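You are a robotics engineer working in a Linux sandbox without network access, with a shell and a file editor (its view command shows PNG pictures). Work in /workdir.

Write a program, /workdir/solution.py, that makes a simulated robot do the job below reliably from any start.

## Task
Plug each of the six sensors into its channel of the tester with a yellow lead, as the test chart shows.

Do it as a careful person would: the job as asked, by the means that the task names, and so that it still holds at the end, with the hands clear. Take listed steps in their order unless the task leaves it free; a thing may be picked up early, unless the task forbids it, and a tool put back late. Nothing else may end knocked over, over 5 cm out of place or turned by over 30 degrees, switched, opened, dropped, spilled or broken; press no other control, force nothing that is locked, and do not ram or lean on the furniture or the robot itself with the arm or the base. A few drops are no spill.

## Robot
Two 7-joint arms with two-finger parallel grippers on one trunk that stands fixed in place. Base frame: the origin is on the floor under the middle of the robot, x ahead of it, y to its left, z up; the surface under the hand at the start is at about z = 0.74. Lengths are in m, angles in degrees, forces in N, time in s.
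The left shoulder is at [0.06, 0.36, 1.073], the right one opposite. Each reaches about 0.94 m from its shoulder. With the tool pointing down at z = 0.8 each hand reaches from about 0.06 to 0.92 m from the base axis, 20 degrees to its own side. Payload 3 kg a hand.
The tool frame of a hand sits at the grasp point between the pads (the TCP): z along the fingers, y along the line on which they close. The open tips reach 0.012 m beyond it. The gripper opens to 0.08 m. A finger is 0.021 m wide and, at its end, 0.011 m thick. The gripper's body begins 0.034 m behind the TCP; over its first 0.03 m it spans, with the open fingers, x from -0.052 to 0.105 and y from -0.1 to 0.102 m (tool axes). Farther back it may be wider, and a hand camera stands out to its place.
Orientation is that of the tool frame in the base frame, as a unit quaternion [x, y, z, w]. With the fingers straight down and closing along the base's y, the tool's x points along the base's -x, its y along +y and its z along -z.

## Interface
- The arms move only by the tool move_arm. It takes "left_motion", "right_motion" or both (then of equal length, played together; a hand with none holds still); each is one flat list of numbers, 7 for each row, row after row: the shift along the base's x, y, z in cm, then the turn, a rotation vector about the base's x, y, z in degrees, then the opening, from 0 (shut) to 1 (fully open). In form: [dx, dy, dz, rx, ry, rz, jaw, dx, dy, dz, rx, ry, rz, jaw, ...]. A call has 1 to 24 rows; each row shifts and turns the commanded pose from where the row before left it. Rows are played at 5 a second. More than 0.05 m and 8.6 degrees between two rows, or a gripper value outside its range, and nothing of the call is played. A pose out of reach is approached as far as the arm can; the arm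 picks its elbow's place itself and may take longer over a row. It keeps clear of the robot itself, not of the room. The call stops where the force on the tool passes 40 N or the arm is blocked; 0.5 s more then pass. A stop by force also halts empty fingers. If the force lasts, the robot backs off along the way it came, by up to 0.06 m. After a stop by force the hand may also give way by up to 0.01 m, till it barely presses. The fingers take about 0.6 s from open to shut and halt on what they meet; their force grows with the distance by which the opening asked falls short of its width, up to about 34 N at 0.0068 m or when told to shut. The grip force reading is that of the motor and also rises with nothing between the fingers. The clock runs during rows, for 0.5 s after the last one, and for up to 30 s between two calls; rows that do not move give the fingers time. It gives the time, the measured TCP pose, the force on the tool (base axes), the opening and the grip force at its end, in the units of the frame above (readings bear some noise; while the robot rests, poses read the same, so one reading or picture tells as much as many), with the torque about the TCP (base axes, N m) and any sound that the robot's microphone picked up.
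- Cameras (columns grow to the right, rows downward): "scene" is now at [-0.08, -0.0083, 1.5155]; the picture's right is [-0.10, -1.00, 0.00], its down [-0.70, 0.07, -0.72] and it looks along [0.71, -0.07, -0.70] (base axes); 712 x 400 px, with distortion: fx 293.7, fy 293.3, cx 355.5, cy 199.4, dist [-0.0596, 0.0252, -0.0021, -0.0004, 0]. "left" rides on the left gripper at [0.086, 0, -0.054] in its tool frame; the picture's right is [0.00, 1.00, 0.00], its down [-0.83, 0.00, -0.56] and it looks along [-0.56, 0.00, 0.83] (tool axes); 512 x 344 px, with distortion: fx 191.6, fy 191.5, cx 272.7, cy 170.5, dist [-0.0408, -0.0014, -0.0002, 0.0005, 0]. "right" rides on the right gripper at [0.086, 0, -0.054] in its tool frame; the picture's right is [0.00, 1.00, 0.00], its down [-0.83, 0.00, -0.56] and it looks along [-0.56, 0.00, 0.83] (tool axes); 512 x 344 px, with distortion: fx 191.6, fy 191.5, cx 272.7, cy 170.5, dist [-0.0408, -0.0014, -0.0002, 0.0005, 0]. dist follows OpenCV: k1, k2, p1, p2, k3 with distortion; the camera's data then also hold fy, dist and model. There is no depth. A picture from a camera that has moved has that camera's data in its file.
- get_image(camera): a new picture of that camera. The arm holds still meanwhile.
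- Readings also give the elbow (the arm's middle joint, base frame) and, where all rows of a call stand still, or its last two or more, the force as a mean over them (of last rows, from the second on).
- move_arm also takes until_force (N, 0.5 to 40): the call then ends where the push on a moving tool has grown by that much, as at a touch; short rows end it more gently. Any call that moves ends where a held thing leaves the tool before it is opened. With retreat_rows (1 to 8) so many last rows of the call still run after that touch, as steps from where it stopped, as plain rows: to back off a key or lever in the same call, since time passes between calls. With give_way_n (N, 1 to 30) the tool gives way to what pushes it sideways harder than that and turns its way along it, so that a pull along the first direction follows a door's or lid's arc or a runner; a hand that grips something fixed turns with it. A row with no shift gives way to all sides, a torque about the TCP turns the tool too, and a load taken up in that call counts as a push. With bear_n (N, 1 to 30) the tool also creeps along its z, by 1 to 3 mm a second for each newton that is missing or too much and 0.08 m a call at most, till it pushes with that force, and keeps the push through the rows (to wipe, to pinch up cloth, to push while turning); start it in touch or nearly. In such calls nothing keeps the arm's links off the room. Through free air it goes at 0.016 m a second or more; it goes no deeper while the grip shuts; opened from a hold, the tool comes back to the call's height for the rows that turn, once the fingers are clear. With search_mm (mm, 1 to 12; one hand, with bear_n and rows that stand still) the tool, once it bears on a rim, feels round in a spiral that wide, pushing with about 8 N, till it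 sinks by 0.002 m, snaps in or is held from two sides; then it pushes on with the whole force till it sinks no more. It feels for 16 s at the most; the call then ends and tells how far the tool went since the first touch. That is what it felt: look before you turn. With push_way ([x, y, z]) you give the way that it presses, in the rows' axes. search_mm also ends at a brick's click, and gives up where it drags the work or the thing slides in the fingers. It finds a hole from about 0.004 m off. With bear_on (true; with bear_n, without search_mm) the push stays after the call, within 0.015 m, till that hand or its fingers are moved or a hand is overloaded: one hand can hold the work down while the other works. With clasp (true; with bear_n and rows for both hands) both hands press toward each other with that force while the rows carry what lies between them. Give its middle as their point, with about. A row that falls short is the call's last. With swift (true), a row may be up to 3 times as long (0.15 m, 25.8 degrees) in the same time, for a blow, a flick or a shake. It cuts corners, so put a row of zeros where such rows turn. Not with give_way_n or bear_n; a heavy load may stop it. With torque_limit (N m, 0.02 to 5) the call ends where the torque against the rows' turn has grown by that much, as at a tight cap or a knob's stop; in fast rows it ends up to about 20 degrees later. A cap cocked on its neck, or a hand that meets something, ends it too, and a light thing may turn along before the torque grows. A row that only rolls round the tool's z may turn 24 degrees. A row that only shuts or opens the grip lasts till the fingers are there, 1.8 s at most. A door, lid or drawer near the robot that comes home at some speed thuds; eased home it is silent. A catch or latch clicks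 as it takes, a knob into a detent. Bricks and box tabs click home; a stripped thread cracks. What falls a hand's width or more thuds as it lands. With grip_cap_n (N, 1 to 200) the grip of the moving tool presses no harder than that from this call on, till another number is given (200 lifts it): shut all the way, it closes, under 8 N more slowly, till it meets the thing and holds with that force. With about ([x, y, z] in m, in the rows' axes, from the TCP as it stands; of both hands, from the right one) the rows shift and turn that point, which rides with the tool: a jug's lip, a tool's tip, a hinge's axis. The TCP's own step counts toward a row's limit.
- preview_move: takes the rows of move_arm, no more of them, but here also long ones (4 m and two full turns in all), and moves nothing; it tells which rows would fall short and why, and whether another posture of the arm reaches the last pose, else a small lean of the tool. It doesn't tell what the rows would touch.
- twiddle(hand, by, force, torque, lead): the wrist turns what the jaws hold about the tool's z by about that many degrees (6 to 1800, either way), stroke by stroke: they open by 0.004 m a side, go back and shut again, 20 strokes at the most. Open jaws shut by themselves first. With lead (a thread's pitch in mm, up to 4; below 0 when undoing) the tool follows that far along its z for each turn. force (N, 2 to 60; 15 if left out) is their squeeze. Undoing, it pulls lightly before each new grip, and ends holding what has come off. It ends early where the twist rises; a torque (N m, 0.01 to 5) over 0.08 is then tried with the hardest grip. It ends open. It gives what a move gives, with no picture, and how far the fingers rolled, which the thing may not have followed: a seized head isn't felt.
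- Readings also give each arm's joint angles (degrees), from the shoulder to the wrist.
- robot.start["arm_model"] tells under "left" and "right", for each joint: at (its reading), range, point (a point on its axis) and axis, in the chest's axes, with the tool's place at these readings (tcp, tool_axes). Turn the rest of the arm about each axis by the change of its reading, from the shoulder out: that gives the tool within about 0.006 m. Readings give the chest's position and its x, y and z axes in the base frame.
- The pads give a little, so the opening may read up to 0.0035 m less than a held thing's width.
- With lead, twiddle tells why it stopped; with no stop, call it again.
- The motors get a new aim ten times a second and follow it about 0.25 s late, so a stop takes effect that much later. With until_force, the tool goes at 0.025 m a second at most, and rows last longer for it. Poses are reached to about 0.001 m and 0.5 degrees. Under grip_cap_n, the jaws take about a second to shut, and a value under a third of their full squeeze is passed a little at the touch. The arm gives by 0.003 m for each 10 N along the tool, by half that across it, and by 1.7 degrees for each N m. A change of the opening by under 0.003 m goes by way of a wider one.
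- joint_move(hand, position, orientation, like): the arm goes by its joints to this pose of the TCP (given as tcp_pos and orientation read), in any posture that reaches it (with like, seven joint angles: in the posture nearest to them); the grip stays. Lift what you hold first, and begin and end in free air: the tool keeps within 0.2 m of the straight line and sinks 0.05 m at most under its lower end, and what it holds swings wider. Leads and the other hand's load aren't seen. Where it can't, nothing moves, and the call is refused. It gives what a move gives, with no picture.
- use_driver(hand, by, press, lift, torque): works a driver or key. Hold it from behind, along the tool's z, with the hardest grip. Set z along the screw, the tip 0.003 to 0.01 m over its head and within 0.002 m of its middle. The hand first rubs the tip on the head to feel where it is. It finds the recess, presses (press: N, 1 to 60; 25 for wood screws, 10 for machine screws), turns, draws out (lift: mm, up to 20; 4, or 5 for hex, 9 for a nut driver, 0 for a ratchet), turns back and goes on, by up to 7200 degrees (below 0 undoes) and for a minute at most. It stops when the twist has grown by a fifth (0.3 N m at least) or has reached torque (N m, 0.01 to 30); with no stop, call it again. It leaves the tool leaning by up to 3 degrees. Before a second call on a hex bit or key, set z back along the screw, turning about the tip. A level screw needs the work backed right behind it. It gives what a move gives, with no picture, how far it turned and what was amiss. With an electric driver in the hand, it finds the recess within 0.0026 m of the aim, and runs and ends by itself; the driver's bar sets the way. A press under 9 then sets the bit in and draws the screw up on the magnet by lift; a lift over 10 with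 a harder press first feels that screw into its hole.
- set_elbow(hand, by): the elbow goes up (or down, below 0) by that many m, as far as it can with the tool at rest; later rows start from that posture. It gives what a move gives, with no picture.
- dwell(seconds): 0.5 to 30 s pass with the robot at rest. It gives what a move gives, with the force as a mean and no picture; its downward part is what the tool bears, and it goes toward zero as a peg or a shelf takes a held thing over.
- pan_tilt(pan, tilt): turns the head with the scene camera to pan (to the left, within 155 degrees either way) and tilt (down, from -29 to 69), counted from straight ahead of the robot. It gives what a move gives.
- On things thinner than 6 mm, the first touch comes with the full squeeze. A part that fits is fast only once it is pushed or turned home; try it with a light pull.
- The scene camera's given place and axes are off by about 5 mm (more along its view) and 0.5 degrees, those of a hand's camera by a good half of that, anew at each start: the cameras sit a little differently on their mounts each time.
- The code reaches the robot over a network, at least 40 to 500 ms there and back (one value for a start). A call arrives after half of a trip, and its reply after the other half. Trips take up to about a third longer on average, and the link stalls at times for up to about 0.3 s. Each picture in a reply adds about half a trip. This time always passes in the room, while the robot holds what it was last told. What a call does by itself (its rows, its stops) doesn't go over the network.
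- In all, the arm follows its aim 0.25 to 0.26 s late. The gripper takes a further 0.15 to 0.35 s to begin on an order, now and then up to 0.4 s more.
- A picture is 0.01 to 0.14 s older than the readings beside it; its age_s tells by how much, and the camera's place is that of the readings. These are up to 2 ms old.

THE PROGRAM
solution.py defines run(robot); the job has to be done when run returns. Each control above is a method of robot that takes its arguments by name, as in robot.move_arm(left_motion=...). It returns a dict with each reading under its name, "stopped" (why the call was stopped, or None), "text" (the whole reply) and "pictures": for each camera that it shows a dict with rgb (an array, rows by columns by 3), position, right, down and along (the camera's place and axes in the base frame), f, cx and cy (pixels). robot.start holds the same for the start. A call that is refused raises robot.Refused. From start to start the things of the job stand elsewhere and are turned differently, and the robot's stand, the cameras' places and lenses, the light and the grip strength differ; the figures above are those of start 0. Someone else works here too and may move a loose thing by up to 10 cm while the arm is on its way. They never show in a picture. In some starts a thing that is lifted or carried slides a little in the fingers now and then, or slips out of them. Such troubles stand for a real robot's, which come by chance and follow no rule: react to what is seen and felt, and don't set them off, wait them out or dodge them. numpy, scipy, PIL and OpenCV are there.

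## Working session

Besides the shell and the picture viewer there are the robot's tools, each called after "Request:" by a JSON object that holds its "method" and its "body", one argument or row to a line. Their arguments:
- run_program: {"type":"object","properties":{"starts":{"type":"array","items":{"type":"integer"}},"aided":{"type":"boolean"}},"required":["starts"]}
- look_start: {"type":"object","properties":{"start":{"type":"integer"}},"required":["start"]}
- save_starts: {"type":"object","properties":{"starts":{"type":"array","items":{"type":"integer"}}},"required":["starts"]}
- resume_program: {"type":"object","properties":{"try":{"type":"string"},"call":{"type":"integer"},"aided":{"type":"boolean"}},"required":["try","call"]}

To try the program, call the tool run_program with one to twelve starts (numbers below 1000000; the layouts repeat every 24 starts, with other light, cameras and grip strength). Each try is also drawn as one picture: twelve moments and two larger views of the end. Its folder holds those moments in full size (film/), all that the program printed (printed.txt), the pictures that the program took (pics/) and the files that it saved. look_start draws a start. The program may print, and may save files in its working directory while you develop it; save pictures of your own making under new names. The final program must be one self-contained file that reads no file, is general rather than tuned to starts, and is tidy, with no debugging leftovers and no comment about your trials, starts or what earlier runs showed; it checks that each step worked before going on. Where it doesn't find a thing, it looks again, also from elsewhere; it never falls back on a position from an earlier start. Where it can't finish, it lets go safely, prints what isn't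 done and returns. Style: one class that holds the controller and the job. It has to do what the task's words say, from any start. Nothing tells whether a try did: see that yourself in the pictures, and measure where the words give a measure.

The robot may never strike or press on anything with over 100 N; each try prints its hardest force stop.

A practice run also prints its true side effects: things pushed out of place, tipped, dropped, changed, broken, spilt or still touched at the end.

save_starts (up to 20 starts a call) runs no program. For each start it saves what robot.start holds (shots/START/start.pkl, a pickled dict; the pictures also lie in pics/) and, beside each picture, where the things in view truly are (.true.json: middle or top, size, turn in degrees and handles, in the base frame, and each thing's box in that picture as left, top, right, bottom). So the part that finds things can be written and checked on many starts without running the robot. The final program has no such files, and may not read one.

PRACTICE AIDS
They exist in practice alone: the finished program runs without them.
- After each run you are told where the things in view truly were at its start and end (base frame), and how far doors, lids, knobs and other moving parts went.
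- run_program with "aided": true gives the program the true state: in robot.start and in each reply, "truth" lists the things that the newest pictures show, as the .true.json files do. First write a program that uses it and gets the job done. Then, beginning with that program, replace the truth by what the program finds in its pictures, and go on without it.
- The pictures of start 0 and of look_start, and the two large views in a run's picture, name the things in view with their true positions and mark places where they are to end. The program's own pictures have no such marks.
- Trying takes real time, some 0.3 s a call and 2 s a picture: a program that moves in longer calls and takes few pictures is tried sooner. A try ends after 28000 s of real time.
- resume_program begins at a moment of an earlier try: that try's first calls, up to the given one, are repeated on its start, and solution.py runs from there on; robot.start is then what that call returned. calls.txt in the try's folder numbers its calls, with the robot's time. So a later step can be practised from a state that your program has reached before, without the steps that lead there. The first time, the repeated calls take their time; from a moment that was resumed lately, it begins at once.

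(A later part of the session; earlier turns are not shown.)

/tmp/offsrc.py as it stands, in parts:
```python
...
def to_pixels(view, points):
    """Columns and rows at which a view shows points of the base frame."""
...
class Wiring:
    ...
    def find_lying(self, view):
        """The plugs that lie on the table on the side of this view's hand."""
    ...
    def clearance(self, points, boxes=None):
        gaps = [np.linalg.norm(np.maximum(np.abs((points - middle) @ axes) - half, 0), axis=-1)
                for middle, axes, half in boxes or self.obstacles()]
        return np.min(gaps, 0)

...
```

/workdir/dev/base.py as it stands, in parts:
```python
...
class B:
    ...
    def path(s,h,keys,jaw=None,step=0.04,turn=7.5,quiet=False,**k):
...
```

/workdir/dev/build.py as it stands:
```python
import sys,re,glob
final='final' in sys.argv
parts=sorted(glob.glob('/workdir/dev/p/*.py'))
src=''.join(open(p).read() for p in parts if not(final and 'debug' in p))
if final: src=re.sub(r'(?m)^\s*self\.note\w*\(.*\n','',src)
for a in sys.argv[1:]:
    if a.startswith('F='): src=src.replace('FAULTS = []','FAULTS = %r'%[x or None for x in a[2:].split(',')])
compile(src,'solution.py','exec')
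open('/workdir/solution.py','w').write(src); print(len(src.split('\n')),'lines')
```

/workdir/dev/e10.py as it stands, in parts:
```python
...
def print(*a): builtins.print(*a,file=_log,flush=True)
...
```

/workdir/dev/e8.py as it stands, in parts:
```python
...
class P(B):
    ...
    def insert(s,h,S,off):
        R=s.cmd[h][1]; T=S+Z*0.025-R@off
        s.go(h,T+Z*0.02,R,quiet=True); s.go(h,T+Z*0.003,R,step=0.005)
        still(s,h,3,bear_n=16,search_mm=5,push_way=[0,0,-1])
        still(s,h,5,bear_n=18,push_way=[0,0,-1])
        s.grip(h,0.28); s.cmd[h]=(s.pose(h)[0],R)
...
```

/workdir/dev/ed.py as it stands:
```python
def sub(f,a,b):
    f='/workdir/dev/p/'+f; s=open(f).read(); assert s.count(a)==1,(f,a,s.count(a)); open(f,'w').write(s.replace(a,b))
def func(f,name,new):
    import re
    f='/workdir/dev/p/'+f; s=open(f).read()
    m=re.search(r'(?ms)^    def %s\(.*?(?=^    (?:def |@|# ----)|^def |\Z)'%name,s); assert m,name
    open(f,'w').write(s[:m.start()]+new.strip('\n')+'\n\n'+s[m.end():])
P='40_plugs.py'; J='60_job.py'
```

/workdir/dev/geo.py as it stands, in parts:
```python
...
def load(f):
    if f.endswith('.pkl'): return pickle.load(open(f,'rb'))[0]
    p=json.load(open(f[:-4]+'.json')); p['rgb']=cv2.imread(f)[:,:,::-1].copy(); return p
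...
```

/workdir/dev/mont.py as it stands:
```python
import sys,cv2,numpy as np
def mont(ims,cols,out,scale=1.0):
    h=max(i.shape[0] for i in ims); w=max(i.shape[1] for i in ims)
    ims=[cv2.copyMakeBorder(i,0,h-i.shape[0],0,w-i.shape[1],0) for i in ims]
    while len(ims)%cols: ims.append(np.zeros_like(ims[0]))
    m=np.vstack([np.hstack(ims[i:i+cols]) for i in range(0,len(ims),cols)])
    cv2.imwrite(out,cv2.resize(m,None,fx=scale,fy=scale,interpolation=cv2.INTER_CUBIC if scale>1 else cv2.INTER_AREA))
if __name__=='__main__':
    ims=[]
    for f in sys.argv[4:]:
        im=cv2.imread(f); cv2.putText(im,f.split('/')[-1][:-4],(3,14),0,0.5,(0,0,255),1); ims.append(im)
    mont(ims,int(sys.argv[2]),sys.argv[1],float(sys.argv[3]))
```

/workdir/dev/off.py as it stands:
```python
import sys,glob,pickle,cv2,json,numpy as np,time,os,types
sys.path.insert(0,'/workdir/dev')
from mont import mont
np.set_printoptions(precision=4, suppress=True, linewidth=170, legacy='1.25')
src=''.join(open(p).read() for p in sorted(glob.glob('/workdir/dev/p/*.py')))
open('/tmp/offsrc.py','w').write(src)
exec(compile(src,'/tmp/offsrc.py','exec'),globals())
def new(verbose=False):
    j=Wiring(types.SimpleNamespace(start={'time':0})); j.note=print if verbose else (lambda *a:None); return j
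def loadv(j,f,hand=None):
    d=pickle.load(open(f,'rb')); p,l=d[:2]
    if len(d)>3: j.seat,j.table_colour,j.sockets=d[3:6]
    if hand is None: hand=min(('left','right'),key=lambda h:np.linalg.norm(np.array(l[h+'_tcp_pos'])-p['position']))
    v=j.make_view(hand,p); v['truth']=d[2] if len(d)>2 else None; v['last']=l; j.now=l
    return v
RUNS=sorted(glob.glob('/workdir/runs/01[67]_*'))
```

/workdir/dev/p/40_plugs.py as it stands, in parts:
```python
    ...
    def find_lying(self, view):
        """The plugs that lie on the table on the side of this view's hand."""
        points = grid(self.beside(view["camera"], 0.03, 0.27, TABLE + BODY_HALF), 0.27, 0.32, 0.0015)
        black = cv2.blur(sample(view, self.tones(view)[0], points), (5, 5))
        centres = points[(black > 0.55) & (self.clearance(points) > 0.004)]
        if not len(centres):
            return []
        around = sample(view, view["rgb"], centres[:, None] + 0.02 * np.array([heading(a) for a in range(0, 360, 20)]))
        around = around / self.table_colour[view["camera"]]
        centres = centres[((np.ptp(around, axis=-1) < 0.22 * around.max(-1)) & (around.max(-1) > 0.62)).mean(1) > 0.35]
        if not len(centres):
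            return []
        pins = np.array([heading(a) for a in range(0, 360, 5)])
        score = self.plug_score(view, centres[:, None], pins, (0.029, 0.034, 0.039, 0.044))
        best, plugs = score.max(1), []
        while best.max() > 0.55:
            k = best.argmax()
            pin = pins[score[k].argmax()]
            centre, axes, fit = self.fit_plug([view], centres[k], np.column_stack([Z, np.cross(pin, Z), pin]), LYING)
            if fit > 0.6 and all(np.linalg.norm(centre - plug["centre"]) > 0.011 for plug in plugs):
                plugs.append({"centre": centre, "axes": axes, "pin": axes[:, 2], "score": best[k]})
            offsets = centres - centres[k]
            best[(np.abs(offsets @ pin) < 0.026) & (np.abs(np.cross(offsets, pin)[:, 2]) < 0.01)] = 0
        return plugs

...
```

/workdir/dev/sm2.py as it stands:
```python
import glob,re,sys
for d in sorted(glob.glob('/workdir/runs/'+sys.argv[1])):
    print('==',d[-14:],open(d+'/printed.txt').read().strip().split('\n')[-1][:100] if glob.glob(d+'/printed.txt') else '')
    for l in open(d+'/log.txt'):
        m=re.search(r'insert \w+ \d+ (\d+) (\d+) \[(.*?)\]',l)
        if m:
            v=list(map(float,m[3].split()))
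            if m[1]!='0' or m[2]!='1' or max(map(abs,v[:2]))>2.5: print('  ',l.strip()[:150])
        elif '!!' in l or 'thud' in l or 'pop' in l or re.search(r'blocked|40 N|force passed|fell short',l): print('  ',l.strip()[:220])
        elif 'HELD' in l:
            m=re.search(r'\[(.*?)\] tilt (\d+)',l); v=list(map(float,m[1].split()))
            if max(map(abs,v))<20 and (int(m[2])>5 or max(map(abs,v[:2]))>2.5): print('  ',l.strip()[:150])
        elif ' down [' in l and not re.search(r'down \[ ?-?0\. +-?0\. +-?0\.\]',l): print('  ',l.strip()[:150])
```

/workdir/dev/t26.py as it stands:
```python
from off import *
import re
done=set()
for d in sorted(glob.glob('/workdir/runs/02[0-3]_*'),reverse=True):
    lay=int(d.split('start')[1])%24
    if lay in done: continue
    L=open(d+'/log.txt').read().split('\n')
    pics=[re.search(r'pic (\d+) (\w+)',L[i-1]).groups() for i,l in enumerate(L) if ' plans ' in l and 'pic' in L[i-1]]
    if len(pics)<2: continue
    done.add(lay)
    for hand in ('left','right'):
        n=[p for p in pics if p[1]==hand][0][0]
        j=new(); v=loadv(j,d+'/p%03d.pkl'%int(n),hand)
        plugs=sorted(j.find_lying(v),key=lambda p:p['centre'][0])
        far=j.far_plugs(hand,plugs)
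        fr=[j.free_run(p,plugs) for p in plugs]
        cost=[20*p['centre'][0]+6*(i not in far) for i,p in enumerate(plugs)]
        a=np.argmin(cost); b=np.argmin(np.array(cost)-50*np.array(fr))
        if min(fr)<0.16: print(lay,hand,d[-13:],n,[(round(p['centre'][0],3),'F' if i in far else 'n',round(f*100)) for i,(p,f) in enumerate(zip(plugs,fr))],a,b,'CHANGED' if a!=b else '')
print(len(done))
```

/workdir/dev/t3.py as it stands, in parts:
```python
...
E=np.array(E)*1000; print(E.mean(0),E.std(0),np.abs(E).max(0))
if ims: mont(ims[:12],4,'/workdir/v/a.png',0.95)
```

```bash
cd /workdir/dev; sed -i "s/j=new(); v=loadv/j=new(); j.board=(np.array([2.,0,1]),np.eye(3),np.ones(3)*.01); v=loadv/" t26.py; OMP_NUM_THREADS=1 python3 t26.py
```

```text
11 right 023_start3011 10 [(0.595, 'n', 16), (0.627, 'n', 16), (0.644, 'F', 1), (0.688, 'n', 8), (0.731, 'F', 16), (0.815, 'n', 16), (0.86, 'F', 16)] 2 4 CHANGED
10 right 023_start3010 10 [(0.592, 'n', 16), (0.639, 'F', 16), (0.696, 'n', 16), (0.742, 'F', 5), (0.783, 'n', 9), (0.828, 'F', 16)] 1 1 
9 right 023_start3009 10 [(0.602, 'n', 16), (0.644, 'F', 14), (0.706, 'n', 13), (0.753, 'F', 16), (0.825, 'n', 16), (0.872, 'F', 16)] 1 1 
7 left 023_start3007 17 [(0.616, 'n', 2), (0.662, 'F', 3), (0.683, 'n', 12), (0.723, 'F', 11), (0.767, 'n', 16), (0.815, 'F', 16)] 1 5 CHANGED
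6 left 023_start3006 22 [(0.587, 'n', 16), (0.634, 'F', 16), (0.684, 'n', 16), (0.724, 'F', 8), (0.766, 'n', 7), (0.812, 'F', 16)] 1 1 
5 left 023_start3005 17 [(0.599, 'n', 16), (0.647, 'F', 16), (0.689, 'n', 16), (0.737, 'F', 16), (0.817, 'n', 14), (0.858, 'F', 16)] 1 1 
3 left 023_start3003 17 [(0.62, 'n', 16), (0.667, 'F', 10), (0.702, 'n', 10), (0.748, 'F', 16), (0.828, 'n', 16), (0.876, 'F', 16)] 1 3 CHANGED
3 right 023_start3003 10 [(0.675, 'n', 16), (0.722, 'F', 16), (0.726, 'n', 16), (0.782, 'F', 2), (0.824, 'n', 11), (0.87, 'F', 16)] 1 1 
2 left 023_start3002 17 [(0.567, 'n', 16), (0.614, 'F', 16), (0.695, 'n', 16), (0.74, 'F', 7), (0.812, 'n', 10), (0.856, 'F', 14)] 1 1 
1 left 023_start3001 17 [(0.669, 'n', 9), (0.676, 'n', 0), (0.717, 'F', 8), (0.723, 'F', 0), (0.8, 'n', 16), (0.846, 'F', 16)] 2 5 CHANGED
22 right 022_start2038 10 [(0.601, 'n', 16), (0.65, 'F', 13), (0.708, 'n', 12), (0.754, 'F', 16), (0.814, 'n', 16), (0.861, 'F', 16)] 1 1 
21 right 022_start2037 10 [(0.583, 'n', 16), (0.622, 'F', 16), (0.682, 'n', 10), (0.728, 'F', 6), (0.768, 'n', 3), (0.824, 'F', 10)] 1 1 
18 right 022_start2034 10 [(0.581, 'n', 16), (0.628, 'F', 11), (0.631, 'n', 16), (0.673, 'n', 14), (0.719, 'F', 16), (0.811, 'n', 16), (0.858, 'F', 16)] 1 4 CHANGED
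14 right 022_start2030 10 [(0.587, 'n', 16), (0.623, 'n', 7), (0.63, 'n', 16), (0.635, 'F', 0), (0.671, 'F', 16), (0.772, 'n', 16), (0.819, 'F', 16)] 3 4 CHANGED
12 right 022_start2028 10 [(0.574, 'n', 16), (0.619, 'F', 16), (0.712, 'n', 15), (0.759, 'F', 16), (0.793, 'n', 16), (0.84, 'F', 16)] 1 1 
17 right 021_start2033 10 [(0.607, 'n', 16), (0.655, 'F', 16), (0.712, 'n', 16), (0.758, 'F', 6), (0.806, 'n', 10), (0.851, 'F', 16)] 1 1 
23
```

```bash
cd /workdir/dev; cat > t27.py <<'E'
from off import *
ims=[]
for d,n,hand in (('023_start3011',10,'right'),('022_start2034',10,'right'),('022_start2030',10,'right'),('023_start3001',17,'left'),('023_start3003',10,'right'),('022_start2037',10,'right')):
    j=new(); j.board=(np.array([2.,0,1]),np.eye(3),np.ones(3)*.01); v=loadv(j,f'/workdir/runs/{d}/p{n:03d}.pkl',hand)
    im=cv2.resize(np.uint8(v['rgb'][:,:,::-1]),None,fx=1.3,fy=1.3,interpolation=cv2.INTER_CUBIC)
    for p in j.find_lying(v):
        a,b=(to_pixels(v,[p['centre'],p['centre']+0.04*p['pin']])*1.3).astype(int).tolist()
        cv2.line(im,a,b,(0,0,255),1); cv2.putText(im,'%.2f'%p['score'],b,0,0.4,(255,0,0),1)
        print(d,p['centre'][:2],round(p['score'],2)) if p['score']<0.9 else 0
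    ims.append(im)
mont(ims,2,'/workdir/v/a.png',1.0)
E
OMP_NUM_THREADS=1 python3 t27.py
```

```text
023_start3011 [ 0.6884 -0.192 ] 0.89
023_start3011 [ 0.6273 -0.0836] 0.66
022_start2034 [ 0.6307 -0.0853] 0.57
022_start2030 [ 0.6225 -0.2264] 0.88
022_start2030 [ 0.6304 -0.0854] 0.58
023_start3003 [ 0.7263 -0.3306] 0.89
022_start2037 [ 0.6225 -0.2318] 0.88
022_start2037 [ 0.5829 -0.206 ] 0.8
```

View /workdir/v/a.png

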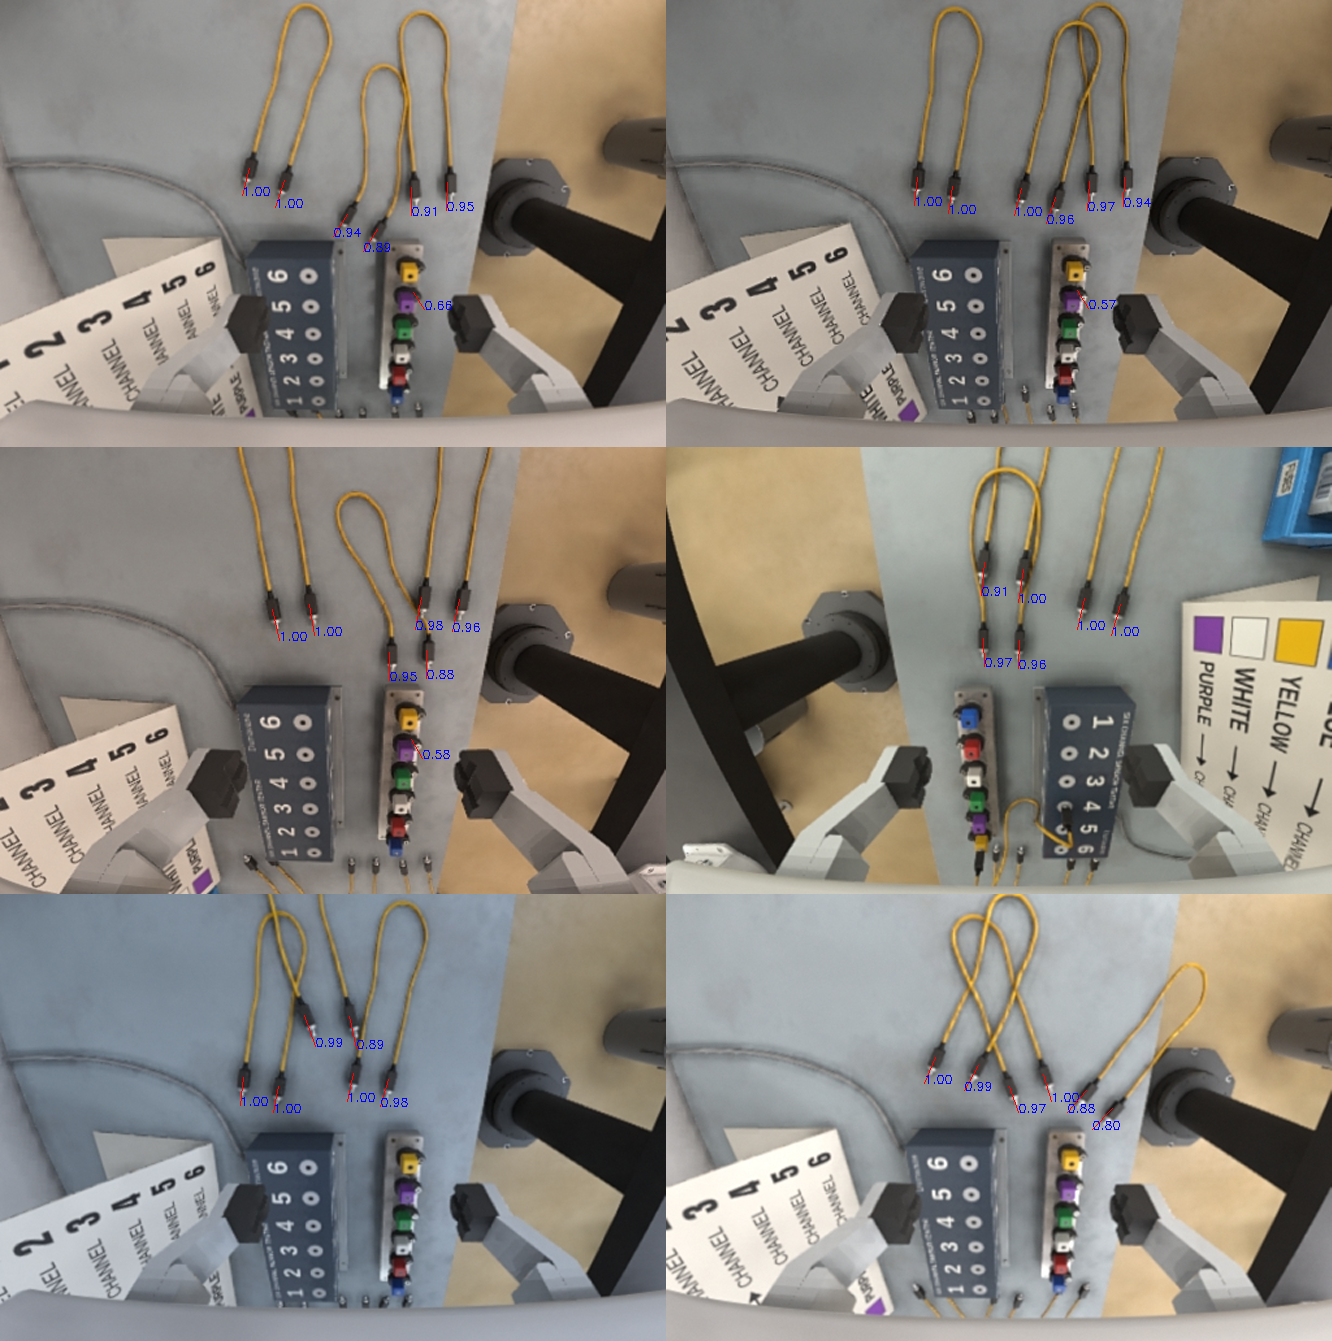

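```bash
cd /workdir/dev; python3 - <<'E'
from ed import *
sub(P,'''            if fit > 0.6 and all(np.linalg.norm(centre - plug["centre"]) > 0.011 for plug in plugs):
''','''            new = all(np.linalg.norm(centre - plug["centre"]) > 0.011 for plug in plugs)
            if new and fit > 0.6 and self.clearance(centre) > 0.004:
''')
E
python3 build.py; OMP_NUM_THREADS=1 python3 t27.py
```

```text
1207 lines
023_start3011 [ 0.6884 -0.192 ] 0.89
022_start2030 [ 0.6225 -0.2264] 0.88
023_start3003 [ 0.7263 -0.3306] 0.89
022_start2037 [ 0.6225 -0.2318] 0.88
022_start2037 [ 0.5829 -0.206 ] 0.8
```

Request:
{"method": "run_program", "body": {
  "starts": [2478,2479,2502,2503,2473,2475,2483,2486,2490,2493,2474,2489]
}}

```text
start 2478: the program ran to its end; ended at 792 s after 356 calls; force stops 0; side effects: none; picture: runs/042_start2478/film.png
truly, at the start (base frame, m): test lead middle [0.602, 0.345, 0.743]; test plug middle [0.585, 0.226, 0.747], turned 100.0 degrees; test plug middle [0.633, 0.229, 0.747], turned 79.0 degrees; test lead middle [0.762, 0.313, 0.744]; test plug middle [0.681, 0.225, 0.747], turned 140.0 degrees; test plug middle [0.722, 0.2, 0.747], turned 177.0 degrees; test lead middle [0.788, 0.322, 0.746]; test plug middle [0.766, 0.198, 0.747], turned 88.0 degrees; test plug middle [0.812, 0.213, 0.747], turned 111.0 degrees; test lead middle [0.571, -0.4, 0.743]; test plug middle [0.61, -0.287, 0.747], turned -97.0 degrees; test plug middle [0.651, -0.311, 0.747], turned -126.0 degrees; test lead middle [0.689, -0.343, 0.743]; test plug middle [0.698, -0.224, 0.747], turned -100.0 degrees; test plug middle [0.744, -0.237, 0.747], turned -119.0 degrees; test lead middle [0.835, -0.395, 0.743]
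truly, at the end (base frame, m): test lead middle [0.717, 0.038, 0.817]; test plug middle [0.65, 0.09, 0.817], turned -90.0 degrees; test plug middle [0.78, -0.006, 0.817], turned -93.0 degrees; test lead middle [0.721, 0.044, 0.814]; test plug middle [0.78, 0.09, 0.817], turned 89.0 degrees; test plug middle [0.65, 0.042, 0.817], turned 90.0 degrees; test lead middle [0.72, -0.024, 0.817]; test plug middle [0.65, -0.054, 0.817], turned -91.0 degrees; test plug middle [0.78, 0.043, 0.817], turned -91.0 degrees; test lead middle [0.719, -0.097, 0.812]; test plug middle [0.65, -0.15, 0.817], turned 90.0 degrees; test plug middle [0.78, -0.053, 0.818], turned 91.0 degrees; test lead middle [0.718, -0.039, 0.814]; test plug middle [0.65, -0.006, 0.817], turned 90.0 degrees; test plug middle [0.78, -0.102, 0.817], turned 91.0 degrees; test lead middle [0.719, -0.101, 0.813]
656 !! setback something is in the way of the fingers
All six sensors are connected.

start 2479: the program ran to its end; ended at 733 s after 347 calls; force stops 0; side effects: none; picture: runs/042_start2479/film.png
truly, at the start (base frame, m): test lead middle [0.624, 0.328, 0.743]; test plug middle [0.614, 0.209, 0.747], turned 89.0 degrees; test plug middle [0.662, 0.215, 0.747], turned 96.0 degrees; test lead middle [0.639, 0.243, 0.744]; test plug middle [0.684, 0.132, 0.747], turned 81.0 degrees; test plug middle [0.724, 0.158, 0.747], turned 23.0 degrees; test lead middle [0.79, 0.32, 0.743]; test plug middle [0.767, 0.202, 0.747], turned 97.0 degrees; test plug middle [0.815, 0.203, 0.747], turned 76.0 degrees; test lead middle [0.648, -0.411, 0.743]; test plug middle [0.616, -0.296, 0.747], turned -80.0 degrees; test plug middle [0.664, -0.293, 0.747], turned -99.0 degrees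; test lead middle [0.732, -0.341, 0.743]; test plug middle [0.699, -0.226, 0.747], turned -80.0 degrees; test plug middle [0.747, -0.223, 0.747], turned -99.0 degrees; test lead middle [0.871, -0.334, 0.743]
truly, at the end (base frame, m): test lead middle [0.732, 0.005, 0.885]; test plug middle [0.651, 0.042, 0.817], turned 90.0 degrees; test plug middle [0.78, 0.09, 0.817], turned 88.0 degrees; test lead middle [0.717, -0.025, 0.821]; test plug middle [0.65, -0.054, 0.817], turned -89.0 degrees; test plug middle [0.78, 0.042, 0.817], turned -91.0 degrees; test lead middle [0.702, 0.027, 0.823]; test plug middle [0.65, 0.09, 0.817], turned -89.0 degrees; test plug middle [0.78, -0.006, 0.817], turned -92.0 degrees; test lead middle [0.719, -0.099, 0.812]; test plug middle [0.651, -0.15, 0.817], turned 90.0 degrees; test plug middle [0.78, -0.054, 0.817], turned 91.0 degrees; test lead middle [0.719, -0.038, 0.815]; test plug middle [0.65, -0.006, 0.817], turned 90.0 degrees; test plug middle [0.78, -0.102, 0.817], turned 91.0 degrees; test lead middle [0.719, -0.103, 0.814]
All six sensors are connected.

start 2502: the program ran to its end; ended at 766 s after 348 calls; force stops 0; side effects: none; picture: runs/042_start2502/film.png
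truly, at the start (base frame, m): test lead middle [0.602, 0.345, 0.743]; test plug middle [0.585, 0.226, 0.747], turned 100.0 degrees; test plug middle [0.633, 0.229, 0.747], turned 79.0 degrees; test lead middle [0.762, 0.313, 0.744]; test plug middle [0.681, 0.225, 0.747], turned 140.0 degrees; test plug middle [0.722, 0.2, 0.747], turned 177.0 degrees; test lead middle [0.788, 0.322, 0.746]; test plug middle [0.766, 0.198, 0.747], turned 88.0 degrees; test plug middle [0.812, 0.213, 0.747], turned 111.0 degrees; test lead middle [0.571, -0.4, 0.743]; test plug middle [0.61, -0.287, 0.747], turned -97.0 degrees; test plug middle [0.651, -0.311, 0.747], turned -126.0 degrees; test lead middle [0.689, -0.343, 0.743]; test plug middle [0.698, -0.224, 0.747], turned -100.0 degrees; test plug middle [0.744, -0.237, 0.747], turned -119.0 degrees; test lead middle [0.835, -0.395, 0.743]
truly, at the end (base frame, m): test lead middle [0.718, 0.038, 0.813]; test plug middle [0.65, 0.09, 0.817], turned -90.0 degrees; test plug middle [0.78, -0.006, 0.817], turned -91.0 degrees; test lead middle [0.717, 0.047, 0.817]; test plug middle [0.78, 0.09, 0.817], turned 88.0 degrees; test plug middle [0.649, 0.042, 0.817], turned 90.0 degrees; test lead middle [0.719, -0.027, 0.816]; test plug middle [0.65, -0.054, 0.817], turned -90.0 degrees; test plug middle [0.78, 0.042, 0.817], turned -93.0 degrees; test lead middle [0.719, -0.1, 0.812]; test plug middle [0.65, -0.15, 0.817], turned 90.0 degrees; test plug middle [0.78, -0.055, 0.817], turned 91.0 degrees; test lead middle [0.721, -0.038, 0.816]; test plug middle [0.65, -0.006, 0.817], turned 90.0 degrees; test plug middle [0.78, -0.103, 0.818], turned 90.0 degrees; test lead middle [0.72, -0.104, 0.814]
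All six sensors are connected.

start 2503: the program ran to its end; ended at 788 s after 382 calls; force stops 0; side effects: none; picture: runs/042_start2503/film.png
truly, at the start (base frame, m): test lead middle [0.624, 0.328, 0.743]; test plug middle [0.614, 0.209, 0.747], turned 89.0 degrees; test plug middle [0.662, 0.215, 0.747], turned 96.0 degrees; test lead middle [0.639, 0.243, 0.744]; test plug middle [0.684, 0.132, 0.747], turned 81.0 degrees; test plug middle [0.724, 0.158, 0.747], turned 23.0 degrees; test lead middle [0.79, 0.32, 0.743]; test plug middle [0.767, 0.202, 0.747], turned 97.0 degrees; test plug middle [0.815, 0.203, 0.747], turned 76.0 degrees; test lead middle [0.648, -0.411, 0.743]; test plug middle [0.616, -0.296, 0.747], turned -80.0 degrees; test plug middle [0.664, -0.293, 0.747], turned -99.0 degrees; test lead middle [0.732, -0.341, 0.743]; test plug middle [0.699, -0.226, 0.747], turned -80.0 degrees; test plug middle [0.747, -0.223, 0.747], turned -99.0 degrees; test lead middle [0.871, -0.334, 0.743]
truly, at the end (base frame, m): test lead middle [0.729, 0.005, 0.887]; test plug middle [0.649, 0.041, 0.817], turned 90.0 degrees; test plug middle [0.78, 0.09, 0.817], turned 89.0 degrees; test lead middle [0.718, -0.026, 0.818]; test plug middle [0.65, -0.054, 0.817], turned -90.0 degrees; test plug middle [0.78, 0.042, 0.817], turned -91.0 degrees; test lead middle [0.716, 0.036, 0.813]; test plug middle [0.65, 0.09, 0.817], turned -91.0 degrees; test plug middle [0.78, -0.006, 0.817], turned -92.0 degrees; test lead middle [0.718, -0.099, 0.812]; test plug middle [0.65, -0.15, 0.817], turned 90.0 degrees; test plug middle [0.78, -0.054, 0.817], turned 91.0 degrees; test lead middle [0.718, -0.038, 0.816]; test plug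 middle [0.65, -0.006, 0.817], turned 90.0 degrees; test plug middle [0.78, -0.102, 0.817], turned 90.0 degrees; test lead middle [0.718, -0.103, 0.814]
611 !! setback something is in the way of the fingers
629 !! setback something is in the way of the fingers
651 !! setback something is in the way of the fingers
All six sensors are connected.

start 2473: the program ran to its end; ended at 851 s after 353 calls; force stops 0; side effects: none; picture: runs/042_start2473/film.png
truly, at the start (base frame, m): test lead middle [0.719, 0.388, 0.743]; test plug middle [0.672, 0.278, 0.747], turned 97.0 degrees; test plug middle [0.719, 0.269, 0.747], turned -48.0 degrees; test lead middle [0.698, 0.297, 0.744]; test plug middle [0.667, 0.183, 0.747], turned 69.0 degrees; test plug middle [0.715, 0.181, 0.747], turned 91.0 degrees; test lead middle [0.841, 0.346, 0.743]; test plug middle [0.798, 0.234, 0.747], turned 87.0 degrees; test plug middle [0.845, 0.226, 0.747], turned 66.0 degrees; test lead middle [0.55, -0.361, 0.742]; test plug middle [0.578, -0.245, 0.747], turned -67.0 degrees; test plug middle [0.621, -0.265, 0.747], turned -47.0 degrees; test lead middle [0.679, -0.362, 0.743]; test plug middle [0.666, -0.244, 0.747], turned -89.0 degrees; test plug middle [0.714, -0.248, 0.747], turned -108.0 degrees; test lead middle [0.83, -0.391, 0.743]
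truly, at the end (base frame, m): test lead middle [0.718, 0.04, 0.815]; test plug middle [0.65, 0.042, 0.817], turned -90.0 degrees; test plug middle [0.78, 0.089, 0.817], turned -90.0 degrees; test lead middle [0.719, -0.028, 0.813]; test plug middle [0.65, -0.054, 0.817], turned -90.0 degrees; test plug middle [0.78, 0.041, 0.818], turned -90.0 degrees; test lead middle [0.714, 0.034, 0.813]; test plug middle [0.65, 0.09, 0.817], turned -90.0 degrees; test plug middle [0.78, -0.006, 0.818], turned -90.0 degrees; test lead middle [0.718, -0.097, 0.811]; test plug middle [0.651, -0.15, 0.818], turned 91.0 degrees; test plug middle [0.78, -0.054, 0.817], turned 90.0 degrees; test lead middle [0.72, -0.036, 0.815]; test plug middle [0.65, -0.006, 0.817], turned 90.0 degrees; test plug middle [0.78, -0.102, 0.817], turned 90.0 degrees; test lead middle [0.718, -0.101, 0.813]
All six sensors are connected.

start 2475: the program ran to its end; ended at 822 s after 346 calls; force stops 0; side effects: none; picture: runs/042_start2475/film.png
truly, at the start (base frame, m): test lead middle [0.662, 0.319, 0.744]; test plug middle [0.616, 0.203, 0.747], turned -35.0 degrees; test plug middle [0.663, 0.206, 0.747], turned 68.0 degrees; test lead middle [0.716, 0.323, 0.744]; test plug middle [0.7, 0.205, 0.747], turned -177.0 degrees; test plug middle [0.746, 0.208, 0.747], turned 174.0 degrees; test lead middle [0.854, 0.339, 0.743]; test plug middle [0.826, 0.223, 0.747], turned 94.0 degrees; test plug middle [0.874, 0.221, 0.747], turned 74.0 degrees; test lead middle [0.78, -0.443, 0.744]; test plug middle [0.725, -0.329, 0.747], turned 70.0 degrees; test plug middle [0.779, -0.331, 0.747], turned -72.0 degrees; test lead middle [0.675, -0.368, 0.743]; test plug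 middle [0.673, -0.249, 0.747], turned -93.0 degrees; test plug middle [0.72, -0.258, 0.747], turned -115.0 degrees; test lead middle [0.818, -0.36, 0.743]
truly, at the end (base frame, m): test lead middle [0.73, 0.004, 0.888]; test plug middle [0.78, 0.091, 0.817], turned -91.0 degrees; test plug middle [0.65, 0.042, 0.817], turned -90.0 degrees; test lead middle [0.718, 0.036, 0.813]; test plug middle [0.65, 0.09, 0.817], turned -91.0 degrees; test plug middle [0.78, -0.006, 0.817], turned -91.0 degrees; test lead middle [0.72, -0.025, 0.817]; test plug middle [0.65, -0.054, 0.817], turned -90.0 degrees; test plug middle [0.78, 0.042, 0.817], turned -91.0 degrees; test lead middle [0.719, -0.1, 0.814]; test plug middle [0.65, -0.102, 0.817], turned 90.0 degrees; test plug middle [0.78, -0.15, 0.817], turned 91.0 degrees; test lead middle [0.718, -0.096, 0.812]; test plug middle [0.651, -0.15, 0.817], turned 90.0 degrees; test plug middle [0.78, -0.053, 0.818], turned 90.0 degrees; test lead middle [0.719, -0.039, 0.813]
All six sensors are connected.

start 2483: the program ran to its end; ended at 873 s after 357 calls; force stops 0; side effects: none; picture: runs/042_start2483/film.png
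truly, at the start (base frame, m): test lead middle [0.59, 0.322, 0.743]; test plug middle [0.591, 0.202, 0.747], turned 108.0 degrees; test plug middle [0.638, 0.212, 0.747], turned 88.0 degrees; test lead middle [0.713, 0.336, 0.744]; test plug middle [0.704, 0.216, 0.747], turned 34.0 degrees; test plug middle [0.751, 0.222, 0.747], turned 56.0 degrees; test lead middle [0.786, 0.303, 0.743]; test plug middle [0.804, 0.186, 0.747], turned 104.0 degrees; test plug middle [0.85, 0.2, 0.747], turned -178.0 degrees; test lead middle [0.635, -0.37, 0.743]; test plug middle [0.593, -0.258, 0.747], turned -75.0 degrees; test plug middle [0.64, -0.251, 0.747], turned -95.0 degrees; test lead middle [0.686, -0.313, 0.743]; test plug middle [0.688, -0.19, 0.747], turned -173.0 degrees; test plug middle [0.73, -0.213, 0.747], turned -114.0 degrees; test lead middle [0.796, -0.378, 0.743]
truly, at the end (base frame, m): test lead middle [0.712, 0.031, 0.813]; test plug middle [0.65, 0.09, 0.817], turned -90.0 degrees; test plug middle [0.78, -0.006, 0.817], turned -92.0 degrees; test lead middle [0.718, -0.023, 0.816]; test plug middle [0.65, -0.054, 0.817], turned -90.0 degrees; test plug middle [0.78, 0.042, 0.817], turned -91.0 degrees; test lead middle [0.715, 0.05, 0.815]; test plug middle [0.65, 0.042, 0.817], turned -91.0 degrees; test plug middle [0.78, 0.09, 0.817], turned -91.0 degrees; test lead middle [0.721, -0.037, 0.815]; test plug middle [0.65, -0.006, 0.817], turned 90.0 degrees; test plug middle [0.78, -0.103, 0.817], turned 90.0 degrees; test lead middle [0.715, -0.09, 0.814]; test plug middle [0.65, -0.15, 0.817], turned 91.0 degrees; test plug middle [0.78, -0.055, 0.818], turned 90.0 degrees; test lead middle [0.718, -0.103, 0.816]
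All six sensors are connected.

start 2486: the program ran to its end; ended at 771 s after 341 calls; force stops 0; side effects: none; picture: runs/042_start2486/film.png
truly, at the start (base frame, m): test lead middle [0.571, 0.329, 0.743]; test plug middle [0.572, 0.209, 0.747], turned 108.0 degrees; test plug middle [0.619, 0.219, 0.747], turned 88.0 degrees; test lead middle [0.699, 0.331, 0.743]; test plug middle [0.674, 0.214, 0.747], turned 96.0 degrees; test plug middle [0.722, 0.214, 0.747], turned 76.0 degrees; test lead middle [0.859, 0.313, 0.743]; test plug middle [0.878, 0.195, 0.747], turned 117.0 degrees; test plug middle [0.923, 0.212, 0.747], turned 96.0 degrees; test lead middle [0.603, -0.408, 0.743]; test plug middle [0.585, -0.29, 0.747], turned -85.0 degrees; test plug middle [0.633, -0.292, 0.747], turned 87.0 degrees; test lead middle [0.686, -0.328, 0.743]; test plug middle [0.62, -0.224, 0.747], turned 135.0 degrees; test plug middle [0.668, -0.22, 0.747], turned -88.0 degrees; test lead middle [0.81, -0.396, 0.743]
truly, at the end (base frame, m): test lead middle [0.718, 0.037, 0.813]; test plug middle [0.65, 0.09, 0.817], turned -91.0 degrees; test plug middle [0.78, -0.006, 0.817], turned -91.0 degrees; test lead middle [0.718, -0.024, 0.815]; test plug middle [0.649, -0.054, 0.817], turned -91.0 degrees; test plug middle [0.78, 0.042, 0.817], turned -91.0 degrees; test lead middle [0.728, 0.0, 0.887]; test plug middle [0.78, 0.089, 0.818], turned -91.0 degrees; test plug middle [0.65, 0.042, 0.817], turned -90.0 degrees; test lead middle [0.717, -0.042, 0.814]; test plug middle [0.65, -0.006, 0.817], turned 90.0 degrees; test plug middle [0.78, -0.102, 0.817], turned 90.0 degrees; test lead middle [0.709, -0.096, 0.818]; test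 plug middle [0.651, -0.15, 0.818], turned 90.0 degrees; test plug middle [0.78, -0.055, 0.818], turned 88.0 degrees; test lead middle [0.715, -0.1, 0.818]
All six sensors are connected.

start 2490: the program ran to its end; ended at 737 s after 340 calls; force stops 0; side effects: none; picture: runs/042_start2490/film.png
truly, at the start (base frame, m): test lead middle [0.608, 0.319, 0.743]; test plug middle [0.612, 0.199, 0.747], turned 110.0 degrees; test plug middle [0.658, 0.21, 0.747], turned 89.0 degrees; test lead middle [0.721, 0.271, 0.743]; test plug middle [0.711, 0.151, 0.747], turned 103.0 degrees; test plug middle [0.759, 0.157, 0.747], turned 83.0 degrees; test lead middle [0.783, 0.343, 0.743]; test plug middle [0.774, 0.224, 0.747], turned 103.0 degrees; test plug middle [0.821, 0.23, 0.747], turned 83.0 degrees; test lead middle [0.619, -0.375, 0.743]; test plug middle [0.58, -0.262, 0.747], turned -58.0 degrees; test plug middle [0.626, -0.256, 0.747], turned -150.0 degrees; test lead middle [0.669, -0.355, 0.745]; test plug middle [0.67, -0.234, 0.747], turned -157.0 degrees; test plug middle [0.717, -0.246, 0.747], turned 178.0 degrees; test lead middle [0.806, -0.37, 0.743]
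truly, at the end (base frame, m): test lead middle [0.717, 0.038, 0.813]; test plug middle [0.65, 0.09, 0.817], turned -90.0 degrees; test plug middle [0.78, -0.006, 0.817], turned -90.0 degrees; test lead middle [0.719, -0.025, 0.816]; test plug middle [0.65, -0.054, 0.817], turned -90.0 degrees; test plug middle [0.78, 0.042, 0.817], turned -90.0 degrees; test lead middle [0.717, 0.041, 0.814]; test plug middle [0.65, 0.042, 0.817], turned -90.0 degrees; test plug middle [0.779, 0.089, 0.818], turned -89.0 degrees; test lead middle [0.719, -0.036, 0.816]; test plug middle [0.65, -0.006, 0.817], turned 90.0 degrees; test plug middle [0.78, -0.102, 0.817], turned 90.0 degrees; test lead middle [0.718, -0.099, 0.812]; test plug middle [0.65, -0.15, 0.817], turned 91.0 degrees; test plug middle [0.78, -0.054, 0.817], turned 90.0 degrees; test lead middle [0.717, -0.103, 0.814]
All six sensors are connected.

start 2493: the program ran to its end; ended at 769 s after 343 calls; force stops 0; side effects: none; picture: runs/042_start2493/film.png
truly, at the start (base frame, m): test lead middle [0.642, 0.283, 0.743]; test plug middle [0.587, 0.177, 0.747], turned 81.0 degrees; test plug middle [0.633, 0.164, 0.747], turned 60.0 degrees; test lead middle [0.772, 0.313, 0.743]; test plug middle [0.717, 0.206, 0.747], turned 80.0 degrees; test plug middle [0.763, 0.193, 0.747], turned 63.0 degrees; test lead middle [0.857, 0.288, 0.743]; test plug middle [0.87, 0.169, 0.747], turned 113.0 degrees; test plug middle [0.915, 0.183, 0.747], turned 95.0 degrees; test lead middle [0.539, -0.312, 0.741]; test plug middle [0.584, -0.201, 0.747], turned -72.0 degrees; test plug middle [0.624, -0.228, 0.747], turned -40.0 degrees; test lead middle [0.746, -0.352, 0.744]; test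 plug middle [0.681, -0.25, 0.747], turned -9.0 degrees; test plug middle [0.728, -0.234, 0.747], turned 88.0 degrees; test lead middle [0.747, -0.372, 0.745]
truly, at the end (base frame, m): test lead middle [0.703, 0.027, 0.824]; test plug middle [0.65, 0.09, 0.817], turned -90.0 degrees; test plug middle [0.78, -0.006, 0.817], turned -92.0 degrees; test lead middle [0.714, -0.02, 0.82]; test plug middle [0.65, -0.054, 0.817], turned -90.0 degrees; test plug middle [0.78, 0.042, 0.817], turned -91.0 degrees; test lead middle [0.728, 0.003, 0.888]; test plug middle [0.78, 0.09, 0.817], turned -92.0 degrees; test plug middle [0.65, 0.042, 0.817], turned -90.0 degrees; test lead middle [0.719, -0.098, 0.812]; test plug middle [0.65, -0.15, 0.817], turned 90.0 degrees; test plug middle [0.78, -0.054, 0.817], turned 91.0 degrees; test lead middle [0.719, -0.101, 0.813]; test plug middle [0.65, -0.102, 0.817], turned 90.0 degrees; test plug middle [0.78, -0.149, 0.817], turned 91.0 degrees; test lead middle [0.719, -0.034, 0.816]
All six sensors are connected.

start 2474: the program ran to its end; ended at 777 s after 351 calls; force stops 0; side effects: none; picture: runs/042_start2474/film.png
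truly, at the start (base frame, m): test lead middle [0.569, 0.279, 0.743]; test plug middle [0.564, 0.159, 0.747], turned 105.0 degrees; test plug middle [0.611, 0.167, 0.747], turned 85.0 degrees; test lead middle [0.757, 0.339, 0.744]; test plug middle [0.69, 0.238, 0.747], turned 78.0 degrees; test plug middle [0.736, 0.223, 0.747], turned 68.0 degrees; test lead middle [0.781, 0.317, 0.744]; test plug middle [0.811, 0.198, 0.747], turned 9.0 degrees; test plug middle [0.855, 0.227, 0.747], turned 41.0 degrees; test lead middle [0.646, -0.394, 0.743]; test plug middle [0.592, -0.287, 0.747], turned -67.0 degrees; test plug middle [0.638, -0.274, 0.747], turned -90.0 degrees; test lead middle [0.72, -0.363, 0.743]; test plug middle [0.697, -0.241, 0.747], turned -62.0 degrees; test plug middle [0.746, -0.252, 0.747], turned -109.0 degrees; test lead middle [0.801, -0.381, 0.743]
truly, at the end (base frame, m): test lead middle [0.714, 0.039, 0.817]; test plug middle [0.65, 0.09, 0.817], turned -89.0 degrees; test plug middle [0.78, -0.006, 0.817], turned -91.0 degrees; test lead middle [0.717, 0.042, 0.814]; test plug middle [0.65, 0.042, 0.817], turned -90.0 degrees; test plug middle [0.78, 0.09, 0.817], turned -91.0 degrees; test lead middle [0.717, -0.023, 0.817]; test plug middle [0.65, -0.054, 0.817], turned -90.0 degrees; test plug middle [0.78, 0.042, 0.817], turned -91.0 degrees; test lead middle [0.719, -0.1, 0.812]; test plug middle [0.65, -0.15, 0.817], turned 90.0 degrees; test plug middle [0.78, -0.054, 0.817], turned 92.0 degrees; test lead middle [0.72, -0.038, 0.816]; test plug middle [0.65, -0.006, 0.817], turned 90.0 degrees; test plug middle [0.78, -0.103, 0.817], turned 90.0 degrees; test lead middle [0.718, -0.104, 0.814]
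All six sensors are connected.

start 2489: the program ran to its end; ended at 800 s after 364 calls; force stops 0; side effects: none; picture: runs/042_start2489/film.png
truly, at the start (base frame, m): test lead middle [0.658, 0.354, 0.743]; test plug middle [0.618, 0.242, 0.747], turned 88.0 degrees; test plug middle [0.665, 0.235, 0.747], turned 68.0 degrees; test lead middle [0.771, 0.337, 0.743]; test plug middle [0.711, 0.233, 0.747], turned 78.0 degrees; test plug middle [0.757, 0.218, 0.747], turned 57.0 degrees; test lead middle [0.862, 0.32, 0.743]; test plug middle [0.814, 0.21, 0.747], turned 84.0 degrees; test plug middle [0.861, 0.2, 0.747], turned 63.0 degrees; test lead middle [0.628, -0.393, 0.743]; test plug middle [0.605, -0.276, 0.747], turned -84.0 degrees; test plug middle [0.653, -0.277, 0.747], turned -103.0 degrees; test lead middle [0.762, -0.386, 0.744]; test plug middle [0.709, -0.279, 0.747], turned 42.0 degrees; test plug middle [0.756, -0.266, 0.747], turned -76.0 degrees; test lead middle [0.797, -0.348, 0.743]
truly, at the end (base frame, m): test lead middle [0.718, 0.037, 0.813]; test plug middle [0.65, 0.09, 0.817], turned -90.0 degrees; test plug middle [0.78, -0.007, 0.818], turned -91.0 degrees; test lead middle [0.719, -0.027, 0.816]; test plug middle [0.65, -0.054, 0.817], turned -90.0 degrees; test plug middle [0.78, 0.041, 0.818], turned -90.0 degrees; test lead middle [0.719, 0.043, 0.814]; test plug middle [0.651, 0.042, 0.817], turned -90.0 degrees; test plug middle [0.78, 0.09, 0.817], turned -90.0 degrees; test lead middle [0.719, -0.098, 0.812]; test plug middle [0.65, -0.15, 0.817], turned 90.0 degrees; test plug middle [0.78, -0.053, 0.817], turned 91.0 degrees; test lead middle [0.72, -0.101, 0.813]; test plug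 middle [0.651, -0.102, 0.817], turned 90.0 degrees; test plug middle [0.78, -0.15, 0.817], turned 92.0 degrees; test lead middle [0.719, -0.037, 0.814]
All six sensors are connected.
```

```bash
cd /workdir; python3 dev/sm2.py '042_*' | cut -c1-170; awk '$1>595 && $1<690' runs/042_start2503/log.txt | grep -v moved | cut -c1-260 | head -40; ls runs/042_start2479/film
```

```text
== /042_start2473 All six sensors are connected.
   172.4 insert left 11 0 1 [  3.1  -0.8 -10.3]
   533.0 insert left 1 0 1 [  1.1  -2.6 -10.1]
== /042_start2474 All six sensors are connected.
== /042_start2475 All six sensors are connected.
== /042_start2478 All six sensors are connected.
   656.3 !! setback something is in the way of the fingers
   680.3 down [ 0.0067 -0.0445  0.    ] [ 0.     -0.      0.001   0.1037 -0.0116 -0.0332] [-0.3, -0.2, 0.3]
== /042_start2479 All six sensors are connected.
== /042_start2483 All six sensors are connected.
== /042_start2486 All six sensors are connected.
   166.6 insert left 11 0 1 [ 4.1  0.2 -9.6]
   635.6 insert left 10 0 1 [ 3.7  0.  -9.7]
== /042_start2489 All six sensors are connected.
   273.4 insert left 2 0 1 [ 0.3 -2.7 -8.1]
   517.9 insert left 1 0 1 [ 0.5 -3.8 -9. ]
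== /042_start2490 All six sensors are connected.
== /042_start2493 All six sensors are connected.
== /042_start2502 All six sensors are connected.
== /042_start2503 All six sensors are connected.
   610.9 !! setback something is in the way of the fingers
   628.9 !! setback something is in the way of the fingers
   650.8 down [-0.0142 -0.0427 -0.    ] [-0.0056 -0.0197 -0.0006 -0.0798 -0.0032  0.0205] [1.1, -0.3, 0.6]
   650.8 !! setback something is in the way of the fingers
   673.5 down [ 0.0078 -0.0443 -0.    ] [-0.0008  0.0009 -0.0005  0.2003  0.1839 -0.2297] [-0.2, 0.1, -0.1]
 599.8 == advance 0 7 [] [] right {'left': None, 'right': None}
 602.4   pic 45 left []
 602.4 plans [(23.2, array([0.6432, 0.2327]), 0.75, array([ 71., -31.,   0.]), True), (23.7, array([0.6644, 0.2293]), 0.76, array([ 95., -31.,   0.]), True)] 3
 602.4 preview every row is in reach
 607.7   pic 46 left []
 607.7 relook [-0.0034  0.0009  0.    ] 0.8496329994453753
 610.9   >> stopped in row 4 (left hand): the force on the tool changed by as much as was asked; the commanded pose now lies on the row's line, as far along as the tool got
 610.9 down [-0. -0. -0.] [ 0.0009 -0.      0.0124  0.0403 -0.1113  0.1961] [0.1, 0.0, 0.0]
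 610.9 !! setback something is in the way of the fingers
 610.9 == advance 0 7 [] [] right {'left': None, 'right': None}
 620.1   pic 47 left []
 620.1 plans [(23.8, array([0.6645, 0.2289]), 0.77, array([ 96., -31.,   0.]), True), (26.2, array([0.6425, 0.2328]), 0.76, array([ 70., -31.,   0.]), True)] 3
 620.1 preview every row is in reach
 625.7   pic 48 left []
 625.7 relook [0.0014 0.0001 0.    ] 0.8613361482061432
 628.9   >> stopped in row 4 (left hand): the force on the tool changed by as much as was asked; the commanded pose now lies on the row's line, as far along as the tool got
 628.9 down [ 0. -0. -0.] [ 0.0002 -0.0006  0.0117  0.1768 -0.2922  0.1598] [-0.7, 0.2, 0.9]
 628.9 !! setback something is in the way of the fingers
 628.9 == advance 0 7 [] [] right {'left': None, 'right': None}
 638.0   pic 49 left []
 638.0 plans [(26.1, array([0.6429, 0.2327]), 0.77, array([ 72., -31.,   0.]), True), (26.9, array([0.6647, 0.2291]), 0.77, array([ 95., -31.,   0.]), True)] 4
 638.0 preview every row is in reach
 643.2   pic 50 left []
 643.2 relook [-0.003   0.0008  0.    ] 0.8697640302432513
 650.8   >> stopped in row 10 (left hand): the force on the tool changed by as much as was asked; the commanded pose now lies on the row's line, as far along as the tool got
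 650.8 down [-0.0142 -0.0427 -0.    ] [-0.0056 -0.0197 -0.0006 -0.0798 -0.0032  0.0205] [1.1, -0.3, 0.6]
 650.8 !! setback something is in the way of the fingers
 650.8 == advance 0 7 [] [] right {'left': None, 'right': None}
 660.2   pic 51 left []
 660.2 plans [(26.3, array([0.6676, 0.237 ]), 0.78, array([100., -31.,   0.]), True), (28.2, array([0.6431, 0.233 ]), 0.81, array([ 73., -31.,   0.]), True)] 3
 660.2 preview every row is in reach
 665.5   pic 52 left []
 665.5 relook [ 0.0016 -0.0002  0.    ] 0.8758071879960214
 673.5 down [ 0.0078 -0.0443 -0.    ] [-0.0008  0.0009 -0.0005  0.2003  0.1839 -0.2297] [-0.2, 0.1, -0.1]
 675.7 shut left 0.0125 31.2
 679.6 == advance 0 7 ['left'] [] right {'left': {'tip': array([-0.0241,  0.    ,  0.026 ]), 'tilt': 59.0, 'true': True, 'tries': 0}, 'right': None}
00_0s.png
01_31s.png
02_69s.png
03_98s.png
04_128s.png
05_180s.png
06_232s.png
07_324s.png
08_402s.png
09_502s.png
10_690s.png
11_733s.png
```

```bash
cd /workdir; python3 - <<'E'
import pickle,cv2,sys,numpy as np
sys.path.insert(0,'dev')
from mont import mont
ims=[]
for r,n in (('042_start2503',45),('042_start2503',46),('042_start2503',51)):
    ims.append(pickle.load(open(f'runs/{r}/p{n:03d}.pkl','rb'))[0]['rgb'][:,:,::-1].copy())
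import glob
f=sorted(glob.glob('runs/042_start2479/p0*.pkl'))
for g in f[-2:]: ims.append(pickle.load(open(g,'rb'))[0]['rgb'][:,:,::-1].copy())
im=cv2.imread('runs/042_start2479/film/11_733s.png'); print(im.shape); ims.append(cv2.resize(im,(512,344)))
mont(ims,3,'v/a.png',1.0)
E
```

```text
(400, 640, 3)
```

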